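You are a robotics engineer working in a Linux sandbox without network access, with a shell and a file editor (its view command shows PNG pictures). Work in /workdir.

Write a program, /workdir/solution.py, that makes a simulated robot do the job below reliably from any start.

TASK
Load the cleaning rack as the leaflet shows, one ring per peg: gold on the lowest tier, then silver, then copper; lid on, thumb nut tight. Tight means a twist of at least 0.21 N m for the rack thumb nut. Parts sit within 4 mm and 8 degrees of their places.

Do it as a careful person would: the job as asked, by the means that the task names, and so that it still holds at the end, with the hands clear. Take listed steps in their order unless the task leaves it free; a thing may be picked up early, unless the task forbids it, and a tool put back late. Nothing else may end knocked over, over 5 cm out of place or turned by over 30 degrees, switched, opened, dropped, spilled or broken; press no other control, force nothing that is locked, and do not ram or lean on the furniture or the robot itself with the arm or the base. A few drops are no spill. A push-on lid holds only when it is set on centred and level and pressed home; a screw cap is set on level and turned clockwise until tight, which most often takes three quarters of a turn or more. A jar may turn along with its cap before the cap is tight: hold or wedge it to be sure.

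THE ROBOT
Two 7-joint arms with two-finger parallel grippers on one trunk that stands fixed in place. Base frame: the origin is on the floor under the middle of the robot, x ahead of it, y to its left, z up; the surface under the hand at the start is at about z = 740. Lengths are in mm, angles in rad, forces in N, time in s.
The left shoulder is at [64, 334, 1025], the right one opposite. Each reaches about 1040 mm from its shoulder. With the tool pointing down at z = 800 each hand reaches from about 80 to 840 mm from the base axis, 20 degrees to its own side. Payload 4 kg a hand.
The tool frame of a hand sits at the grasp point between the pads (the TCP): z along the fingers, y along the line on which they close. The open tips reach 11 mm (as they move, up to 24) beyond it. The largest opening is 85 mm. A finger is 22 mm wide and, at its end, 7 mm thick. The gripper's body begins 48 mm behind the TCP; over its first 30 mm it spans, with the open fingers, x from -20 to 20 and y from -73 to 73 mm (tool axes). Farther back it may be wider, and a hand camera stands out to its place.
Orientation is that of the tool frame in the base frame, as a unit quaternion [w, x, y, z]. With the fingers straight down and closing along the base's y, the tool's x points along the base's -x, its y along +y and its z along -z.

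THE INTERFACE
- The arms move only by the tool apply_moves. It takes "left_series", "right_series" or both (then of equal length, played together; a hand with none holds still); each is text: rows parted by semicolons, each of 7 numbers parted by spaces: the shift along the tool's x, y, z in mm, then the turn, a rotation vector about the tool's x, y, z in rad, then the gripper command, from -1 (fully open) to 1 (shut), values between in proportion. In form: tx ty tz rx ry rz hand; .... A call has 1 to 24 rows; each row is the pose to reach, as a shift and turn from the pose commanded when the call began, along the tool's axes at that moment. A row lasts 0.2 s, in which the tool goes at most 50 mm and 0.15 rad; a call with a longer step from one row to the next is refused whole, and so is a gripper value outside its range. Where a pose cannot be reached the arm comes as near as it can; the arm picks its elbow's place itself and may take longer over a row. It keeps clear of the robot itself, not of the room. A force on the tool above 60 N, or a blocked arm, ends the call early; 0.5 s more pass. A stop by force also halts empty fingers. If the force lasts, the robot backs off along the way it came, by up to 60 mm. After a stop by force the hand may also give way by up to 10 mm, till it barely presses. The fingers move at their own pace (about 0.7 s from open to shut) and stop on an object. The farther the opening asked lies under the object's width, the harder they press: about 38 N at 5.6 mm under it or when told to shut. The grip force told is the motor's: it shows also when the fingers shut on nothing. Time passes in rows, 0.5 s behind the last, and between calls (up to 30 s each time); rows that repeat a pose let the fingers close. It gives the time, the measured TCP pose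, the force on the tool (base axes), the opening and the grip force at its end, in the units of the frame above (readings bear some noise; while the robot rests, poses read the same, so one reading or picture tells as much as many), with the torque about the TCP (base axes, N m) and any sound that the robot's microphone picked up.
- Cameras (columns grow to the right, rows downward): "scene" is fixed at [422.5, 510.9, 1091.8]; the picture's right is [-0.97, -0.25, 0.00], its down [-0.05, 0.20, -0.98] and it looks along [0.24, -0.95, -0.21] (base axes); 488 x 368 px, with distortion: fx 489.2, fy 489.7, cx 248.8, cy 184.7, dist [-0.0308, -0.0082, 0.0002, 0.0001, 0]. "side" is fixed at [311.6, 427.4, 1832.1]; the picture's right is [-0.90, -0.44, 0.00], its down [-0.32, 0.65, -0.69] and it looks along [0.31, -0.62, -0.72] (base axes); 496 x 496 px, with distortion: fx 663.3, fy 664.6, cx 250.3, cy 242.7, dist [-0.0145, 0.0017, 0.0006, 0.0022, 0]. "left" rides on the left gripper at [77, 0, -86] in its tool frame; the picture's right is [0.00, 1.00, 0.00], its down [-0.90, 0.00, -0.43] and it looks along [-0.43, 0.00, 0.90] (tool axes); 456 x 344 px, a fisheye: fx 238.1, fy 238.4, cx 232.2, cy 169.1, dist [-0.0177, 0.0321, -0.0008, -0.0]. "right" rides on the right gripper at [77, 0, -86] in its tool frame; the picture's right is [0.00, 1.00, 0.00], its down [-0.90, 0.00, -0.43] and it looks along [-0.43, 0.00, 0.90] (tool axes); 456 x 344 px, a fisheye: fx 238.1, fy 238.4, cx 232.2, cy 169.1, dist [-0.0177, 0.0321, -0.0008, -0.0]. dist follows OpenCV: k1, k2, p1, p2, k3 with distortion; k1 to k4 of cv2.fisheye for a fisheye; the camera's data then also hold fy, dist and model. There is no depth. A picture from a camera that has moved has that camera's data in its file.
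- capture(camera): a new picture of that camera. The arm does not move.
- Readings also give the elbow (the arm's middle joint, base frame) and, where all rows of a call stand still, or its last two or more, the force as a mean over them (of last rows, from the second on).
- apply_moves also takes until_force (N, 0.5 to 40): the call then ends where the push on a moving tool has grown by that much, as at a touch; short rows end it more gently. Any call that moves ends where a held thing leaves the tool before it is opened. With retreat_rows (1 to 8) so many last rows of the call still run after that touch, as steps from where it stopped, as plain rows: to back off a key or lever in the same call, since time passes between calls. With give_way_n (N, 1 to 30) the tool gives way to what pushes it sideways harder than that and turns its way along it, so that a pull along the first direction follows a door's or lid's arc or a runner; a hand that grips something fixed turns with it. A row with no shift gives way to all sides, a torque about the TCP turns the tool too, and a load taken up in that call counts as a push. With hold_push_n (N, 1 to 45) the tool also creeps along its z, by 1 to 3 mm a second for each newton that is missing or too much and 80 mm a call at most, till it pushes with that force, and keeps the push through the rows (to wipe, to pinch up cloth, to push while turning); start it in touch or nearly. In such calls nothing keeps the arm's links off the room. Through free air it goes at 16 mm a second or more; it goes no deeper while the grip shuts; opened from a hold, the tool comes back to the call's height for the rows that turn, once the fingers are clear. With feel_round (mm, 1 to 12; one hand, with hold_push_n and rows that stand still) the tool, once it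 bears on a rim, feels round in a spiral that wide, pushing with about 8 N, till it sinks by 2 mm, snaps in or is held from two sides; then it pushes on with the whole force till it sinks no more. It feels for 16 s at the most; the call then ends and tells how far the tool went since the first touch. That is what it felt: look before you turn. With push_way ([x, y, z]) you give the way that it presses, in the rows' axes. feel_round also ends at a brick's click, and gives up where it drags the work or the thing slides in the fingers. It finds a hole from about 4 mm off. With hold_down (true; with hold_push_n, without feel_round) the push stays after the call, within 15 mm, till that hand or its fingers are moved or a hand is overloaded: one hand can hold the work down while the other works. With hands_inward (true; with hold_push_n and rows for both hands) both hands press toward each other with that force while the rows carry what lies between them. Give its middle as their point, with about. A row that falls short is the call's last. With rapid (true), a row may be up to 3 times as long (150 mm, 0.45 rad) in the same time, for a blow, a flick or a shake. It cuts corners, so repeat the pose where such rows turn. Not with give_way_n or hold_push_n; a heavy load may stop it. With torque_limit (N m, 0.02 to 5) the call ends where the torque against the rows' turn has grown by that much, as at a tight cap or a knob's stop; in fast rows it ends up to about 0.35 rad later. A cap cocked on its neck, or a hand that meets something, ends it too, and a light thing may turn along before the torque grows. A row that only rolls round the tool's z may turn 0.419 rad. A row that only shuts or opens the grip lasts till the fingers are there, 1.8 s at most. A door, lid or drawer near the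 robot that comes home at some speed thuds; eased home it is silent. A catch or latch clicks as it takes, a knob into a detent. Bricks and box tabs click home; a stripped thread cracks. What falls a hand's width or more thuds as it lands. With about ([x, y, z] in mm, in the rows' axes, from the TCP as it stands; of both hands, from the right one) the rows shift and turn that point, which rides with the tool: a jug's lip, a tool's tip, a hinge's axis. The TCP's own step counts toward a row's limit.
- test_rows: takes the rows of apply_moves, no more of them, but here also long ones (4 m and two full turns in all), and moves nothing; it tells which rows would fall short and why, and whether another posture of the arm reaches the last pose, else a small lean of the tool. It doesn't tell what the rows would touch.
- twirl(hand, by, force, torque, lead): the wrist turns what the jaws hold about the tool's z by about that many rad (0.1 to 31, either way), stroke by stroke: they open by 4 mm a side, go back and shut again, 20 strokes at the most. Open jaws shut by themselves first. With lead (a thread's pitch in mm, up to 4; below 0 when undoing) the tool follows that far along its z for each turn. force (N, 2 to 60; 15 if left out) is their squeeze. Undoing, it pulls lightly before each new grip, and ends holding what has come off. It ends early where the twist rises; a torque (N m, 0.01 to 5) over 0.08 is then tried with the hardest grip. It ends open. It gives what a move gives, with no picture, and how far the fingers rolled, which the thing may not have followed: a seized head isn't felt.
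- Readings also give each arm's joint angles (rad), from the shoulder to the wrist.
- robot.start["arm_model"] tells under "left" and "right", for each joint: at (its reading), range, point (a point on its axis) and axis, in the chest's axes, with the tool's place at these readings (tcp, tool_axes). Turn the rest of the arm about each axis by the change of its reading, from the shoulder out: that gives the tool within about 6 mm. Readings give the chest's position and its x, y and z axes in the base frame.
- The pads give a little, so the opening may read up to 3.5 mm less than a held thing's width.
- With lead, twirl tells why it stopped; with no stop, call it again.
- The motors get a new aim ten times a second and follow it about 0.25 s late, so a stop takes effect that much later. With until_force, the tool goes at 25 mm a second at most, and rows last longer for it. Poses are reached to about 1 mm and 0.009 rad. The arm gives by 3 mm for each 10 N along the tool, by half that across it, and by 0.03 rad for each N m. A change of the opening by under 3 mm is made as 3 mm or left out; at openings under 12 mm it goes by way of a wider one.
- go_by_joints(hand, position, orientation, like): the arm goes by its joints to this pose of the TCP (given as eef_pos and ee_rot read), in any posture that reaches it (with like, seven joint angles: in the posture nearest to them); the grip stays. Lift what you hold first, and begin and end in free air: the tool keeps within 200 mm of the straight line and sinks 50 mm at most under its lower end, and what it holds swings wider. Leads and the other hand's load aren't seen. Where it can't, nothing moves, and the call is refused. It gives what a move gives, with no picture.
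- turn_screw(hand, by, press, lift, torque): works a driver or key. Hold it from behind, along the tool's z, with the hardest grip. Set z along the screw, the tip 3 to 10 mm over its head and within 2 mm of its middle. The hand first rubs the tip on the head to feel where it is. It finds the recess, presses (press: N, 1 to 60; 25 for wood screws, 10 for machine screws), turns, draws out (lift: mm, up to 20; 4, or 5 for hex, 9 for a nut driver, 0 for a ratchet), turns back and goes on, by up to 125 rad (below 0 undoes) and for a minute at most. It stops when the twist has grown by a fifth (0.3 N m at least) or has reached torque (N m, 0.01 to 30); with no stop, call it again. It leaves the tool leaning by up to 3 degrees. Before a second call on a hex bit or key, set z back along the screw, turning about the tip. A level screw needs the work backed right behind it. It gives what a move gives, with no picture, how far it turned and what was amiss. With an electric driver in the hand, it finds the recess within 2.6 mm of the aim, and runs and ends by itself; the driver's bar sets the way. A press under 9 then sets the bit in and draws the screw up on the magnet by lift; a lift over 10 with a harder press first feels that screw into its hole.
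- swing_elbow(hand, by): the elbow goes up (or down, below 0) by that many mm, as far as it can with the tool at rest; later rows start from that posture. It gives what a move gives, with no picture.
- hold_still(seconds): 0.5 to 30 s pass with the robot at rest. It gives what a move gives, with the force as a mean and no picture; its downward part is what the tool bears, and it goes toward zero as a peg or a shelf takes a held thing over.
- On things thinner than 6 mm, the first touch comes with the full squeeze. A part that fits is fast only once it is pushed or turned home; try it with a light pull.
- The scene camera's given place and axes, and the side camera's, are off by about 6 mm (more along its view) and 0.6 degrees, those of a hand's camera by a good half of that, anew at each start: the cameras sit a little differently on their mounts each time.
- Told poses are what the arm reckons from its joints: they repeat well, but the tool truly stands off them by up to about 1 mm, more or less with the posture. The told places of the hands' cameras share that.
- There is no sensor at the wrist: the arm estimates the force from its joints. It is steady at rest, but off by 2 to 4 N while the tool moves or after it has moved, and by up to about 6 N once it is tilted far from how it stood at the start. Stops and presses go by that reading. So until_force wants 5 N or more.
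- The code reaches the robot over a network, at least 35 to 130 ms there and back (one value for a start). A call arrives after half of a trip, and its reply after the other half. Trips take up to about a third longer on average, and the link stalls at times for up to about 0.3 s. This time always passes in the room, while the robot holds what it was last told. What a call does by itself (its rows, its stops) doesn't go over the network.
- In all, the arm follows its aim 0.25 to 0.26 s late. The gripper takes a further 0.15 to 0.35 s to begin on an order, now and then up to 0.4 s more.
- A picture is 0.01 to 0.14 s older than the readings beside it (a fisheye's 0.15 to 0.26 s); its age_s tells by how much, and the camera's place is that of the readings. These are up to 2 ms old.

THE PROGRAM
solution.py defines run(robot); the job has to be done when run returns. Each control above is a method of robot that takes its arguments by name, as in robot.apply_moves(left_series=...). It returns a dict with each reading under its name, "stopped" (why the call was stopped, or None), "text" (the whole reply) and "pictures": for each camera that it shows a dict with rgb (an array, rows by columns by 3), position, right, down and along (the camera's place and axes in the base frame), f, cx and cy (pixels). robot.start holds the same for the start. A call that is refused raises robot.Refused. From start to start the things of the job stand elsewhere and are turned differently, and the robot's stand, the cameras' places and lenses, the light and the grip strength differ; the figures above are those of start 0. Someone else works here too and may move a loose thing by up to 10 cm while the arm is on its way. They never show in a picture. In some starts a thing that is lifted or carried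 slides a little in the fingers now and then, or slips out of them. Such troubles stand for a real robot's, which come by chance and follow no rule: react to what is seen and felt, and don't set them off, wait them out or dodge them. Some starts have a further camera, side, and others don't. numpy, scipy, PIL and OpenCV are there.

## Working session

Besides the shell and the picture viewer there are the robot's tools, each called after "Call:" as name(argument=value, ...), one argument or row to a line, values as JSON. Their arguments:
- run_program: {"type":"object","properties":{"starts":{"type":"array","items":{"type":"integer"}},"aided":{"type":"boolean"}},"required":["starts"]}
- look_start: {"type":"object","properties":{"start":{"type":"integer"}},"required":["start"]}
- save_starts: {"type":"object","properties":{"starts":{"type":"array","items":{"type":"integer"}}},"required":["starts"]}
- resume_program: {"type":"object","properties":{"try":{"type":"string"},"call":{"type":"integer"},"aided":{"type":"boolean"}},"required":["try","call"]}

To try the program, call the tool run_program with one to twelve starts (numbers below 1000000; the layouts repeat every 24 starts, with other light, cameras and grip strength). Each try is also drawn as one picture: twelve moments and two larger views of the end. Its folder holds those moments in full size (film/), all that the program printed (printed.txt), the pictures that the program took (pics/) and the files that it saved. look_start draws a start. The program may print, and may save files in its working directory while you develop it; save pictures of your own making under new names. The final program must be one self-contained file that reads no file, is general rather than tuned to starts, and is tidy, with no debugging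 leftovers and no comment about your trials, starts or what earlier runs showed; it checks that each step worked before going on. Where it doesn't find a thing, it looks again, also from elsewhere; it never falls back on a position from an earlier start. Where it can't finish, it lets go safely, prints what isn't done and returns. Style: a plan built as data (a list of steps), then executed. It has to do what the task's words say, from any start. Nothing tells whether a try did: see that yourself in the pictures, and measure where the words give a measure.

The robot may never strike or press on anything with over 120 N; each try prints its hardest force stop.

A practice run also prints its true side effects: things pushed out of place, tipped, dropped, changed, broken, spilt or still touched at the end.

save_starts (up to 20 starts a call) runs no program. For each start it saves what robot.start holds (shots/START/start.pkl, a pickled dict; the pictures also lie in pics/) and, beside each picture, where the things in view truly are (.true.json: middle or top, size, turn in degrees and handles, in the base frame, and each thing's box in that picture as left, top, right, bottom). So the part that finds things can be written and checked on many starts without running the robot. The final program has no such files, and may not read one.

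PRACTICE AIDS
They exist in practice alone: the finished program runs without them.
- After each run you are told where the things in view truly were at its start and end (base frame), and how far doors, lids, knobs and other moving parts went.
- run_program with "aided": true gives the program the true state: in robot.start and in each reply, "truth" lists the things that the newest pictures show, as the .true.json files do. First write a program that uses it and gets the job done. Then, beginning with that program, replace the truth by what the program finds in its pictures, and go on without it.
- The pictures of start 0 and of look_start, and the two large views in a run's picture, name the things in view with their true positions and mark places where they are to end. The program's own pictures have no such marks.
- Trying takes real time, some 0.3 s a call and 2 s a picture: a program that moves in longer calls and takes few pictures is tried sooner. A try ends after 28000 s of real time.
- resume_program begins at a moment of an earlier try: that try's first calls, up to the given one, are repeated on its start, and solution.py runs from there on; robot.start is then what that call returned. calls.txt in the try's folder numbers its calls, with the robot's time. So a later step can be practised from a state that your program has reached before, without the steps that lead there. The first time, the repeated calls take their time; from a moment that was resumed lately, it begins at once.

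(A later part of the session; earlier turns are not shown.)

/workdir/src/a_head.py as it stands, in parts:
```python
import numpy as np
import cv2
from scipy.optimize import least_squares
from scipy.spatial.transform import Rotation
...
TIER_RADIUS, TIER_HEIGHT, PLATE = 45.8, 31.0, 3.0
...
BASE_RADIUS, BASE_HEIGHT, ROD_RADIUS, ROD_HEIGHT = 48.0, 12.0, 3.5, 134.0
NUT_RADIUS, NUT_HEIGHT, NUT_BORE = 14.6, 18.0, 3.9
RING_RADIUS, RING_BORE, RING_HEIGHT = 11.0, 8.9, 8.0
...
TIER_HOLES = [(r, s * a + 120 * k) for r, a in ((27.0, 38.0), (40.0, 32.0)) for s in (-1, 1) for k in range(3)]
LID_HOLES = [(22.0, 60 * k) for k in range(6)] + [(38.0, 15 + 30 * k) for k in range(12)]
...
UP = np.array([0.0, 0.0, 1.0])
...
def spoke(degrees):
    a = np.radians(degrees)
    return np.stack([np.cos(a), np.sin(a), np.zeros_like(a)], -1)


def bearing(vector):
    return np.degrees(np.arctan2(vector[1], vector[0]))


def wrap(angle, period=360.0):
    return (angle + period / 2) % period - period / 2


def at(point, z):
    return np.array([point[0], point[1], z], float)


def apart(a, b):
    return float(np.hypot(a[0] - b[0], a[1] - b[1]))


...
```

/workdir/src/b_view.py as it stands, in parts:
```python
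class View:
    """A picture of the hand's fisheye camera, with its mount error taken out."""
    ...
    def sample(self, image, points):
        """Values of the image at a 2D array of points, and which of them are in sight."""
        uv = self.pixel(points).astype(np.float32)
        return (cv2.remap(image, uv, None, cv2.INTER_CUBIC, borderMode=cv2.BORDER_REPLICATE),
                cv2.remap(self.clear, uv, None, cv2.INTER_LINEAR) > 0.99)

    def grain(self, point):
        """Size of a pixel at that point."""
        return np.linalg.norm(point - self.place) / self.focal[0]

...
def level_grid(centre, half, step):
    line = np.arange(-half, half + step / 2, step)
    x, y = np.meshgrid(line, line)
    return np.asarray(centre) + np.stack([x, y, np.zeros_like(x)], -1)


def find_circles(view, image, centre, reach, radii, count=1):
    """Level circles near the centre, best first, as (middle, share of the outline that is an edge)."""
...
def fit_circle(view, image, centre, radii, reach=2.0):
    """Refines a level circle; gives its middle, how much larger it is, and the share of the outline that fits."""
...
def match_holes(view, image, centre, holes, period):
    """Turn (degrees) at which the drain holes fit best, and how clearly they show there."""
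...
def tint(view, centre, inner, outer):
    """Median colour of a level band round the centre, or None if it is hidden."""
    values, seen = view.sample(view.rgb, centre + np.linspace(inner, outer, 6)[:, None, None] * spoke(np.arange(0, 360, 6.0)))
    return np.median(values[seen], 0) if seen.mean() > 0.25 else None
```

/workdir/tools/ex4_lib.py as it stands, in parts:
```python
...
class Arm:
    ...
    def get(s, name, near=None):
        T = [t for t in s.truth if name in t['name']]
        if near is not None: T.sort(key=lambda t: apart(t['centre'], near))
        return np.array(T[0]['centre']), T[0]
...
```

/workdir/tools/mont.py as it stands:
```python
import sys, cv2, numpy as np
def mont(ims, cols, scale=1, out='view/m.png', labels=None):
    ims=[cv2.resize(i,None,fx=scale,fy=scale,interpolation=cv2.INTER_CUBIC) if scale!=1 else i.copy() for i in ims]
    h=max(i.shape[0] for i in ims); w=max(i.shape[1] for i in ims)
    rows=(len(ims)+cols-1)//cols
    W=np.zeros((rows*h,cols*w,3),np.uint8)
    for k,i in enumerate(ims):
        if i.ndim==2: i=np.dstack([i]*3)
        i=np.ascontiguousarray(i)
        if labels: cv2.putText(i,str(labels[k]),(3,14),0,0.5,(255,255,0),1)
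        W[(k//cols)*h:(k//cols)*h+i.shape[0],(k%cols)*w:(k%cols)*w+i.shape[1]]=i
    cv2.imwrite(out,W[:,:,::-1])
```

View /workdir/view/m.png

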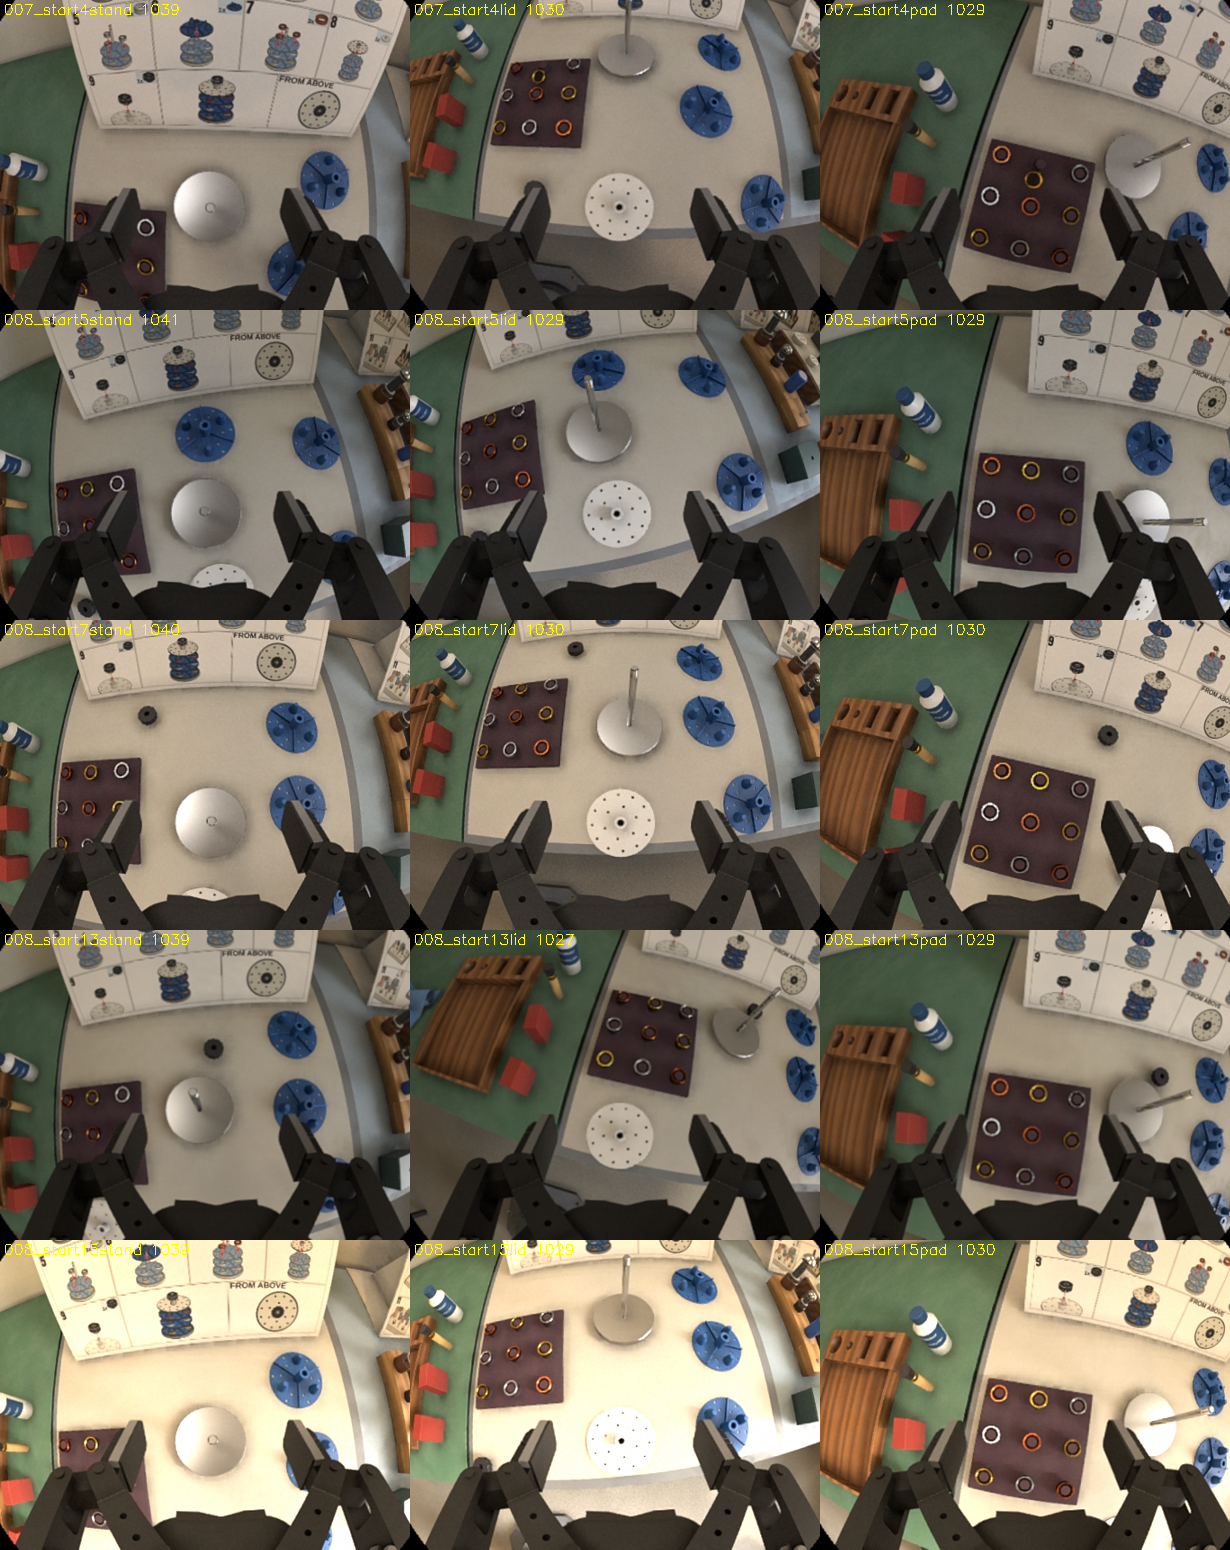

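```bash
cd /workdir && cat > tools/off.py <<'E'
import pickle,sys,glob
sys.path.insert(0,'tools')
from mont import mont
for f in ('a_head','b_view','c_spot'):
    try: exec(open(f'src/{f}.py').read())
    except FileNotFoundError: pass
np.set_printoptions(precision=2,suppress=True,linewidth=200)
def load(r): return pickle.load(open(glob.glob(f'runs/{r}*/log.pkl')[0],'rb'))
def vw(l): return View(l['pic'],l['w'],l.get('mount',np.zeros(6)))
def plan(v,c,half=55,step=0.4):
    im,_=v.sample(v.rgb,level_grid(c,half,step)); return np.clip(im,0,255).astype(np.uint8)
def tr(l,name): return [t for t in l['truth'] if name in t['name']]
E
python3 - <<'E'
exec(open('tools/off.py').read())
ims=[];lab=[]
for r in ['010_start10','016_start2','009_start3']:
    L=load(r)
    for l in L:
        if l['tag'] in('rack1','rack2','rack3','over','done') and len([x for x in lab if x.startswith(r[:3]+l['tag'])])<(3 if l['tag']=='over' or r[:3]=='010' else 1):
            s=tr(l,'stand')
            if not s: continue
            z={'rack1':754,'rack2':785,'rack3':816,'over':881,'done':847}[l['tag']]
            ims.append(plan(vw(l),at(s[0]['centre'],z))); lab.append(r[:3]+l['tag'])
mont(ims[:20],5,1,labels=lab)
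E
```

```text
(no output)
```

View /workdir/view/m.png

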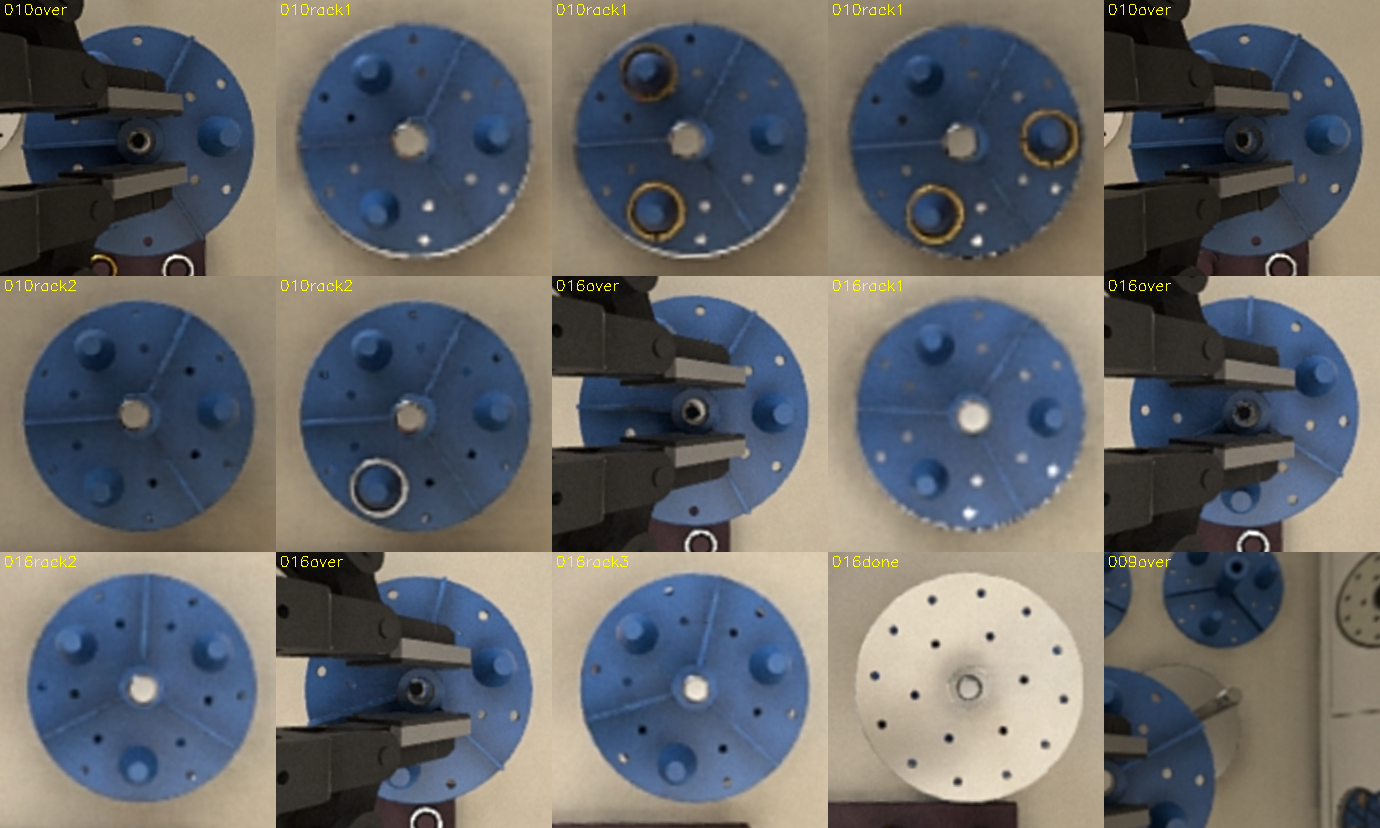

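```bash
cd /workdir && python3 - <<'E'
s=open('src/a_head.py').read()
s=s.replace("import numpy as np\nimport cv2\n","from dataclasses import dataclass\n\nimport cv2\nimport numpy as np\n")
open('src/a_head.py','w').write(s)
E
cat > src/c_spot.py <<'E'


@dataclass(eq=False)
class Part:
    kind: str
    place: np.ndarray  # middle of the underside
    score: float
    eye: np.ndarray  # where the camera stood
    turn: float = 0.0  # bearing of a peg, or of an inner hole of the lid


def discs(view, image, centre, reach, radii, count, slack):
    """Level circles whose size is right within the slack, as (middle, score)."""
    found = []
    for guess, edge in find_circles(view, image, centre, reach, radii, count if reach > max(radii) else 1):
        if edge > 0.3:
            middle, grown, share = fit_circle(view, image, guess, radii)
            if share > 0.35 and abs(grown) < slack:
                found.append((middle, edge * share))
    return found


def is_blue(colour):
    return colour is not None and colour[2] > 1.3 * colour[0]


def spot_stands(view, centre, reach):
    rise = (BASE_HEIGHT - 0.5) * UP
    return [Part('stand', middle - rise, score, view.place)
            for middle, score in discs(view, view.rgb, centre + rise, reach, [BASE_RADIUS], 5, 1.5)
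            if not is_blue(tint(view, middle, 12, 42))]


def spot_tiers(view, centre, reach):
    rise = PLATE / 2 * UP
    return [Part('tier', middle - rise, score, view.place, match_holes(view, view.blue, middle + rise, TIER_HOLES, 120)[0])
            for middle, score in discs(view, view.blue, centre + rise, reach, [TIER_RADIUS], 4, 2.0)
            if is_blue(tint(view, middle, 12, 42))]


def spot_nuts(view, centre, reach):
    rise = (NUT_HEIGHT - 1) * UP
    found = []
    for middle, score in discs(view, view.rgb, centre + rise, reach, [NUT_RADIUS], 12, 1.5):
        face, around = tint(view, middle, 6, 12), tint(view, middle, 19, 23)
        if face is not None and around is not None and face.max() < 1.5 * face.min() and face.sum() < 0.65 * around.sum():
            found.append(Part('nut', middle - rise, score, view.place))
    return found


def spot_rings(view, centre, reach):
    rise = (RING_HEIGHT - 0.5) * UP
    found = []
    for middle, score in discs(view, view.rgb, centre + rise, reach, [RING_BORE, RING_RADIUS], 14, 1.5):
        band, inside, around = (tint(view, middle, *span) for span in ((9.5, 10.5), (2, 6), (14, 17)))
        if band is None or inside is None or around is None or np.abs(inside - around).sum() > np.abs(band - around).sum():
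            continue
        red, green, blue = band
        metal = 'silver' if red - blue < 0.38 * red else 'gold' if green - blue > 0.5 * (red - blue) else 'copper'
        found.append(Part(metal, middle - rise, score, view.place))
    return found


def spot_lids(view, centre, reach):
    """Finds the lid by its pattern of holes, as its white rim may not stand out from the bench."""
    step = 0.7 * view.grain(centre)
    grid = level_grid(centre + PLATE * UP, reach + TIER_RADIUS, step)
    plan, seen = view.sample(view.grey, grid)
    dots = cv2.morphologyEx(plan, cv2.MORPH_BLACKHAT, np.ones((2 * int(3.5 / step) + 1,) * 2, np.uint8))
    seen = cv2.erode(seen.astype(np.float32), np.ones((5, 5)))
    dots = cv2.GaussianBlur(np.clip(dots - 4, 0, None) / (dots + 20), (0, 0), 0.7 / step) * seen
    half = int(TIER_RADIUS / step)

    def gather(field, angle, radius_shift=0.0):
        kernel = np.zeros((2 * half + 1,) * 2, np.float32)
        for radius, hole in LID_HOLES:
            column, row = np.round((radius + radius_shift) * spoke(angle + hole)[:2] / step).astype(int) + half
            kernel[row, column] = 1
        return cv2.filter2D(field, -1, kernel, borderType=cv2.BORDER_CONSTANT)

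    angles = np.arange(0, 60, 2.5)
    scores = np.stack([(gather(dots, a) - gather(dots, a, -6.0)) / np.maximum(gather(seen, a), 12) for a in angles])
    scores[:, np.hypot(grid[..., 0] - centre[0], grid[..., 1] - centre[1]) > reach] = 0
    best, row, column = np.unravel_index(scores.argmax(), scores.shape)
    middle, angle = grid[row, column], angles[best]
    for _ in range(3):
        terms, misses = [0.05 * np.eye(3)], [np.zeros(3)]
        for radius, hole in LID_HOLES:
            offsets = grid - middle - radius * spoke(angle + hole)
            weight = dots ** 2 * (np.hypot(offsets[..., 0], offsets[..., 1]) < 3.5)
            trust = np.sqrt(weight.max())
            terms.append(trust * np.c_[np.eye(2), np.radians(radius) * spoke(angle + hole + 90)[:2]])
            misses.append(trust * np.tensordot(weight, offsets, 2)[:2] / (weight.sum() + 1e-9))
        shift = np.linalg.lstsq(np.vstack(terms), np.concatenate(misses), None)[0]
        middle, angle = middle + at(shift, 0), angle + shift[2]
    return [Part('lid', middle - PLATE * UP, float(scores.max()), view.place, angle)] if scores.max() > 0.1 else []
E
cat > tools/t1.py <<'E'
exec(open('tools/off.py').read())
import time,collections
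fn={'tier':(spot_tiers,740),'stand':(spot_stands,740),'lid':(spot_lids,740),'nut':(spot_nuts,740),'ring':(spot_rings,756)}
kinds=sys.argv[1].split(',')
for r in ['007_start4','008_start5','008_start7','008_start13','008_start15']:
    L=load(r)
    for kind in kinds:
        f,z=fn[kind]; tp=[];fp=[];miss=[];err=[];t0=time.time()
        for i,l in enumerate(L):
            if not 1000<l['pic']['position'][2]<1050: continue
            v=vw(l); c=at(v.place+70*spoke(bearing(l['R'][:,0])),z)
            T=[t for t in tr(l,kind) if apart(t['centre'],c)<195]
            F=[p for p in f(v,c,210) if p.place[0]<885]
            for p in F:
                t=min(tr(l,kind),key=lambda t:apart(t['centre'],p.place),default=None)
                if t and apart(t['centre'],p.place)<12:
                    tp.append(p.score); err.append(apart(t['centre'],p.place))
                    if kind=='ring' and p.kind not in t['name']: print('  wrong',i,p.kind,t['name'],p.score)
                    if kind in('tier','lid'):
                        e=wrap(p.turn-t['yaw']-30,120 if kind=='tier' else 60)
                        if abs(e)>4: print('  yaw',kind,i,round(e),round(p.score,2))
                else: fp.append((round(p.score,2),i,p.place[:2].round().tolist()))
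            for t in T:
                if not any(apart(t['centre'],p.place)<12 for p in F):
                    ok=v.sample(v.grey,np.array(t['centre'])[None,None]+(30 if kind in('tier','lid','stand') else 14)*spoke(np.arange(0,360,20.))[None])[1].mean()
                    if ok>0.9: miss.append((i,int(apart(t['centre'],v.place))))
        print(r,kind,'tp',len(tp),np.percentile(tp,[0,25,50,100]) if tp else '','err',np.percentile(err,[50,100]) if tp else '','miss',miss[:10],'fp',sorted(fp)[::-1][:4],'%.1fs'%(time.time()-t0))
E
python3 tools/t1.py tier,stand,lid,nut,ring 2>&1 | cut -c1-260
```

```text
007_start4 tier tp 15 [0.84 0.91 0.93 0.99] err [1.33 2.63] miss [] fp [] 1.9s
007_start4 stand tp 10 [0.38 0.44 0.52 0.77] err [2.08 2.36] miss [] fp [(0.34, 6, [688.0, -437.0]), (0.14, 22, [644.0, -6.0]), (0.14, 18, [721.0, -135.0]), (0.14, 16, [557.0, -136.0])] 2.3s
007_start4 lid tp 4 [0.34 0.35 0.53 0.71] err [1.27 1.58] miss [] fp [(0.16, 22, [678.0, -97.0]), (0.12, 7, [671.0, -459.0]), (0.11, 15, [671.0, -459.0]), (0.11, 10, [671.0, -459.0])] 29.6s
007_start4 nut tp 2 [0.91 0.91 0.92 0.93] err [0.57 0.66] miss [] fp [(0.21, 21, [751.0, -237.0]), (0.19, 19, [751.0, -237.0]), (0.19, 15, [551.0, -642.0]), (0.18, 7, [551.0, -643.0])] 1.5s
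007_start4 ring tp 54 [0.4  0.52 0.68 0.9 ] err [1.38 5.3 ] miss [(4, 159), (6, 108), (22, 75), (22, 171)] fp [(0.31, 5, [723.0, -417.0]), (0.23, 16, [541.0, -488.0]), (0.22, 10, [661.0, -481.0]), (0.22, 7, [661.0, -481.0])] 2.2s
008_start5 tier tp 24 [0.36 0.82 0.9  0.98] err [6.66 8.25] miss [] fp [] 1.6s
008_start5 stand tp 6 [0.37 0.56 0.59 0.61] err [7.07 8.2 ] miss [(6, 69)] fp [(0.15, 21, [695.0, -422.0]), (0.15, 9, [689.0, -748.0]), (0.13, 21, [667.0, -79.0]), (0.12, 10, [770.0, -830.0])] 1.7s
  yaw lid 3 30 0.19
008_start5 lid tp 6 [0.19 0.44 0.58 0.73] err [6.53 7.19] miss [] fp [(0.2, 21, [492.0, -166.0]), (0.2, 19, [492.0, -168.0]), (0.18, 22, [677.0, -197.0]), (0.13, 15, [578.0, -668.0])] 27.8s
008_start5 nut tp 2 [0.91 0.91 0.91 0.92] err [6.52 6.53] miss [] fp [(0.25, 9, [767.0, -828.0]), (0.22, 22, [760.0, -333.0])] 1.5s
008_start5 ring tp 50 [0.26 0.5  0.69 0.89] err [5.69 8.33] miss [(16, 208), (18, 208), (19, 120), (21, 119), (22, 78), (22, 170)] fp [(0.39, 9, [767.0, -813.0]), (0.24, 16, [593.0, -601.0]), (0.19, 5, [796.0, -501.0]), (0.18, 21, [627.0, -213.0])] 1.9s
008_start7 tier tp 25 [0.19 0.84 0.88 0.99] err [6.22 7.71] miss [] fp [] 1.2s
008_start7 stand tp 9 [0.17 0.46 0.53 0.62] err [ 6.79 10.58] miss [] fp [(0.17, 3, [731.0, -218.0]), (0.16, 20, [650.0, 6.0]), (0.16, 19, [827.0, -191.0]), (0.14, 15, [563.0, -686.0])] 1.6s
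008_start7 lid tp 5 [0.25 0.3  0.74 0.76] err [5.29 6.8 ] miss [] fp [(0.19, 20, [677.0, -97.0]), (0.14, 10, [691.0, -496.0]), (0.13, 15, [674.0, -481.0]), (0.12, 7, [718.0, -495.0])] 24.4s
008_start7 nut tp 6 [0.55 0.57 0.58 0.92] err [6.58 7.69] miss [] fp [(0.3, 3, [638.0, -252.0]), (0.24, 20, [761.0, -236.0])] 1.4s
008_start7 ring tp 37 [0.36 0.65 0.81 0.92] err [6.38 7.89] miss [(3, 174), (16, 223), (20, 172)] fp [(0.24, 10, [810.0, -532.0]), (0.24, 4, [678.0, -446.0]), (0.23, 3, [831.0, -454.0]), (0.22, 18, [564.0, -489.0])] 1.7s
008_start13 tier tp 21 [0.53 0.84 0.9  0.97] err [4.89 7.73] miss [] fp [] 1.2s
008_start13 stand tp 1 [0.16 0.16 0.16 0.16] err [7.29 7.29] miss [(3, 67), (4, 68), (6, 135), (20, 160)] fp [(0.24, 4, [562.0, -235.0]), (0.15, 4, [598.0, -312.0])] 1.5s
008_start13 lid tp 2 [0.59 0.59 0.59 0.6 ] err [5.43 5.5 ] miss [] fp [(0.24, 4, [540.0, -278.0]), (0.18, 20, [737.0, -151.0]), (0.15, 10, [566.0, -566.0]), (0.15, 6, [595.0, -571.0])] 24.9s
008_start13 nut tp 7 [0.43 0.54 0.63 0.93] err [4.01 8.69] miss [] fp [(0.16, 16, [754.0, -288.0])] 1.4s
008_start13 ring tp 32 [0.28 0.44 0.67 0.85] err [ 5.81 10.82] miss [(4, 128), (6, 217), (6, 189), (16, 112), (16, 149), (18, 160), (18, 111), (18, 148), (20, 53), (20, 77)] fp [(0.22, 15, [684.0, -583.0]), (0.22, 5, [847.0, -548.0]), (0.21, 15, [837.0, -562.0
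008_start15 tier tp 21 [0.79 0.9  0.97 0.99] err [8.24 8.89] miss [] fp [] 1.5s
008_start15 stand tp 11 [0.53 0.58 0.66 0.78] err [7.84 8.53] miss [] fp [(0.2, 9, [855.0, -420.0]), (0.19, 5, [842.0, -317.0]), (0.17, 18, [572.0, -249.0]), (0.17, 16, [574.0, -195.0])] 1.9s
008_start15 lid tp 2 [0.54 0.55 0.57 0.6 ] err [8.03 8.27] miss [] fp [(0.23, 7, [686.0, -557.0]), (0.21, 10, [685.0, -556.0]), (0.2, 19, [672.0, -146.0]), (0.2, 15, [684.0, -557.0])] 26.9s
008_start15 nut tp 2 [0.91 0.91 0.92 0.92] err [7.21 7.24] miss [] fp [(0.29, 22, [763.0, -290.0]), (0.26, 15, [614.0, -448.0]), (0.26, 8, [742.0, -467.0]), (0.2, 6, [675.0, -550.0])] 1.5s
  wrong 21 copper plain gold ring 0.4625125726064046
008_start15 ring tp 41 [0.35 0.53 0.73 0.89] err [7.43 9.27] miss [(4, 159), (4, 180), (6, 174), (16, 204), (19, 156), (19, 176), (19, 221), (21, 156), (21, 176), (21, 221)] fp [(0.33, 5, [726.0, -529.0]), (0.22, 9, [857.0, -557.0]), (0.2, 15, [687.0, -590.0])
```

```bash
cd /workdir && ls && cat src/a_head.py src/b_view.py
```

```text
pics
runs
shots
solution.py
src
start0
tools
view
from dataclasses import dataclass

import cv2
import numpy as np
from scipy.optimize import least_squares
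from scipy.spatial.transform import Rotation

TABLE = 740.0
TIER_RADIUS, TIER_HEIGHT, PLATE = 45.8, 31.0, 3.0
HUB_RADIUS, BORE_RADIUS = 8.0, 4.15
PEG_ORBIT, PEG_HEIGHT = 31.0, 22.5
LID_HEIGHT = 17.0
BASE_RADIUS, BASE_HEIGHT, ROD_RADIUS, ROD_HEIGHT = 48.0, 12.0, 3.5, 134.0
NUT_RADIUS, NUT_HEIGHT, NUT_BORE = 14.6, 18.0, 3.9
RING_RADIUS, RING_BORE, RING_HEIGHT = 11.0, 8.9, 8.0
PAD_HEIGHT, POST_HEIGHT = 8.0, 16.0
TIER_HOLES = [(r, s * a + 120 * k) for r, a in ((27.0, 38.0), (40.0, 32.0)) for s in (-1, 1) for k in range(3)]
LID_HOLES = [(22.0, 60 * k) for k in range(6)] + [(38.0, 15 + 30 * k) for k in range(12)]
CAMERA = np.array([77.0, 0.0, -86.0])
UP = np.array([0.0, 0.0, 1.0])


def turn(vector):
    return Rotation.from_rotvec(vector).as_matrix()


def turn_between(a, b):
    """Rotation vector, in a's axes, that takes attitude a to attitude b."""
    return Rotation.from_matrix(a.T @ b).as_rotvec()


def attitude(heading, lean):
    """Fingers lean from straight down toward the heading, with the camera on top (degrees)."""
    return turn(np.radians(heading) * UP) @ turn([0, -np.radians(lean), 0]) @ np.diag([1.0, -1.0, -1.0])


def spoke(degrees):
    a = np.radians(degrees)
    return np.stack([np.cos(a), np.sin(a), np.zeros_like(a)], -1)


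def bearing(vector):
    return np.degrees(np.arctan2(vector[1], vector[0]))


def wrap(angle, period=360.0):
    return (angle + period / 2) % period - period / 2


def at(point, z):
    return np.array([point[0], point[1], z], float)


def apart(a, b):
    return float(np.hypot(a[0] - b[0], a[1] - b[1]))


def tip_reach(opening):
    """How far the fingertips stand beyond the TCP."""
    return np.sqrt(57.15 ** 2 - (opening / 2 - 5) ** 2) - 32.6


class View:
    """A picture of the hand's fisheye camera, with its mount error taken out."""

    def __init__(self, picture, opening, mount):
        self.rgb = picture['rgb'].astype(np.float32)
        self.blue = self.rgb[..., 2] - self.rgb[..., 0]
        self.grey = self.rgb.mean(2)
        self.focal = np.array([picture['f'], picture.get('fy', picture['f'])])
        self.middle = np.array([picture['cx'], picture['cy']])
        self.dist = np.r_[picture['dist'][3::-1], 1.0]
        self.told_place = np.array(picture['position'], float)
        u, _, vt = np.linalg.svd(np.array([picture[k] for k in ('right', 'down', 'along')]).T)
        self.told_axes = u @ vt
        self.remount(mount)
        self.clear = self._unhidden(opening)

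    def remount(self, mount):
        self.place = self.told_place + self.told_axes @ mount[:3]
        self.axes = self.told_axes @ turn(mount[3:])
        return self

    def pixel(self, points):
        q = (np.asarray(points, float) - self.place) @ self.axes
        side = np.hypot(q[..., 0], q[..., 1]) + 1e-9
        angle = np.arctan2(side, q[..., 2])
        return q[..., :2] * (angle * np.polyval(self.dist, angle ** 2) / side)[..., None] * self.focal + self.middle

    def _unhidden(self, opening):
        """Mask of the pixels that neither the gripper nor the lens rim covers."""
        tool = self.told_axes @ np.array([[0, 1, 0], [-0.902, 0, -0.431], [-0.431, 0, 0.902]])
        tcp = self.told_place - tool @ CAMERA
        half, tip = opening / 2, tip_reach(opening)
        hulls = [[(x, y, z) for x in (-20, 20) for y in (-30, 0, 30) for z in (-52, -100)]]
        for s in (-1, 1):
            hulls.append([(x, s * y, z) for x in (-11, 11) for y, z in
                          ((half, tip), (half + 8, tip), (half, tip - 40), (half + 15, tip - 40))])
            hulls.append([(x, s * y, z) for x in (-19, 19) for y, z in
                          ((half + 1, tip - 40), (half + 25, tip - 43), (6, -70), (62, -70))])
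        hidden = np.zeros(self.grey.shape, np.uint8)
        for hull in hulls:
            cv2.fillConvexPoly(hidden, cv2.convexHull(self.pixel(tcp + np.array(hull) @ tool.T).astype(np.int32)), 1)
        rows, columns = np.indices(hidden.shape)
        hidden[np.hypot(columns - self.middle[0], rows - self.middle[1]) > 1.08 * self.focal[0]] = 1
        return 1.0 - cv2.dilate(hidden, np.ones((5, 5), np.uint8)).astype(np.float32)

    def sample(self, image, points):
        """Values of the image at a 2D array of points, and which of them are in sight."""
        uv = self.pixel(points).astype(np.float32)
        return (cv2.remap(image, uv, None, cv2.INTER_CUBIC, borderMode=cv2.BORDER_REPLICATE),
                cv2.remap(self.clear, uv, None, cv2.INTER_LINEAR) > 0.99)

    def grain(self, point):
        """Size of a pixel at that point."""
        return np.linalg.norm(point - self.place) / self.focal[0]

    def slide(self, point, z):
        """The point at height z on the line of sight through the given point."""
        return self.place + (point - self.place) * (z - self.place[2]) / (point[2] - self.place[2])


def level_grid(centre, half, step):
    line = np.arange(-half, half + step / 2, step)
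    x, y = np.meshgrid(line, line)
    return np.asarray(centre) + np.stack([x, y, np.zeros_like(x)], -1)


def find_circles(view, image, centre, reach, radii, count=1):
    """Level circles near the centre, best first, as (middle, share of the outline that is an edge)."""
    step = min(0.8 * view.grain(centre), max(radii) / 8)
    grid = level_grid(centre, reach + max(radii) + 3 * step, step)
    plan, seen = view.sample(image, grid)
    plan = cv2.GaussianBlur(plan, (0, 0), 0.8)
    gx, gy = (np.atleast_3d(cv2.Sobel(plan, -1, *way, scale=1 / 8)) for way in ((1, 0), (0, 1)))
    seen = cv2.erode(seen.astype(np.float32), np.ones((3, 3)))
    weight = seen / ((gx * gx + gy * gy).mean(2) + 1.5 ** 2)
    offsets = level_grid(np.zeros(3), (int(max(radii) / step) + 2) * step, step)
    distance, angle = np.hypot(offsets[..., 0], offsets[..., 1]), np.arctan2(offsets[..., 1], offsets[..., 0])
    band = sum(np.exp(-((distance - r) / step) ** 2) / r for r in radii).astype(np.float32)
    band /= band.sum()

    def gather(field, kernel):
        return cv2.filter2D(field, -1, kernel.astype(np.float32), borderType=cv2.BORDER_CONSTANT)

    score = (gather((gx * gx - gy * gy).mean(2) * weight, band * np.cos(2 * angle))
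             + gather((2 * gx * gy).mean(2) * weight, band * np.sin(2 * angle))) / np.maximum(gather(seen, band), 0.6)
    score[np.hypot(grid[..., 0] - centre[0], grid[..., 1] - centre[1]) > reach] = -1
    found = []
    for _ in range(count):
        best = np.unravel_index(score.argmax(), score.shape)
        found.append((grid[best], float(score[best])))
        cv2.circle(score, best[::-1], int(1.5 * max(radii) / step), -1, -1)
    return found


def fit_circle(view, image, centre, radii, reach=2.0):
    """Refines a level circle; gives its middle, how much larger it is, and the share of the outline that fits."""
    grain = view.grain(centre)
    ways = spoke(np.arange(0.0, 360.0, 4.0))
    terms = np.c_[ways[:, :2], np.ones(len(ways))]
    grown = 0.0
    for window in (max(reach, 2 * grain), 2 * grain, 1.5 * grain):
        offsets = np.linspace(-window, window, 33)
        strength, seen = 0.0, True
        for radius in radii:
            points = centre + (radius + grown + offsets)[None, :, None] * ways[:, None]
            (outer, a), (inner, b) = (view.sample(image, points + s * grain * ways[:, None]) for s in (0.6, -0.6))
            strength = strength + np.linalg.norm(np.atleast_3d(outer - inner), axis=2)
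            seen = seen & (a & b).all(1)
        peak = strength.argmax(1)
        good = seen & (peak > 0) & (peak < len(offsets) - 1) & (strength.max(1) > 4)
        if good.sum() < 12:
            return centre, grown, 0.0
        trust = good * np.sqrt(np.minimum(strength.max(1) / np.median(strength.max(1)[good]), 1.5))
        miss = offsets[peak]
        for scale in (4.0, 2.0, 1.0, 0.7, 0.5, 0.5):
            w = trust / np.sqrt(1 + (miss / (scale * grain)) ** 4)
            shift = np.linalg.lstsq(np.r_[terms * w[:, None], 0.1 * np.eye(3)], np.r_[offsets[peak] * w, 0, 0, 0], None)[0]
            miss = offsets[peak] - terms @ shift
        centre, grown = centre + at(shift, 0), grown + shift[2]
    return centre, grown, float((good & (np.abs(miss) < 0.6 * grain)).sum() / max(seen.sum(), 0.5 * len(ways)))


def match_holes(view, image, centre, holes, period):
    """Turn (degrees) at which the drain holes fit best, and how clearly they show there."""
    angles = np.arange(0.0, period, 0.5)
    spots = np.stack([centre + r * spoke(angles + a) for r, a in holes], 1)
    around = 2.0 + 1.2 * view.grain(centre)
    value, seen = view.sample(image, spots)
    rim = np.stack([view.sample(image, spots + around * spoke(a))[0] for a in range(0, 360, 45)])
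    dip = np.sort(rim, 0)[1] - value
    score = (np.clip(dip / (np.abs(dip) + 8), 0, 1) * seen).sum(1) / np.maximum(seen.sum(1), len(holes) / 2)
    best = angles[score.argmax()]
    near = np.maximum(score - 0.6 * score.max(), 0) * (np.abs(wrap(angles - best, period)) < 5)
    return best + (near @ wrap(angles - best, period)) / (near.sum() + 1e-9), float(score.max())


def tint(view, centre, inner, outer):
    """Median colour of a level band round the centre, or None if it is hidden."""
    values, seen = view.sample(view.rgb, centre + np.linspace(inner, outer, 6)[:, None, None] * spoke(np.arange(0, 360, 6.0)))
    return np.median(values[seen], 0) if seen.mean() > 0.25 else None
```

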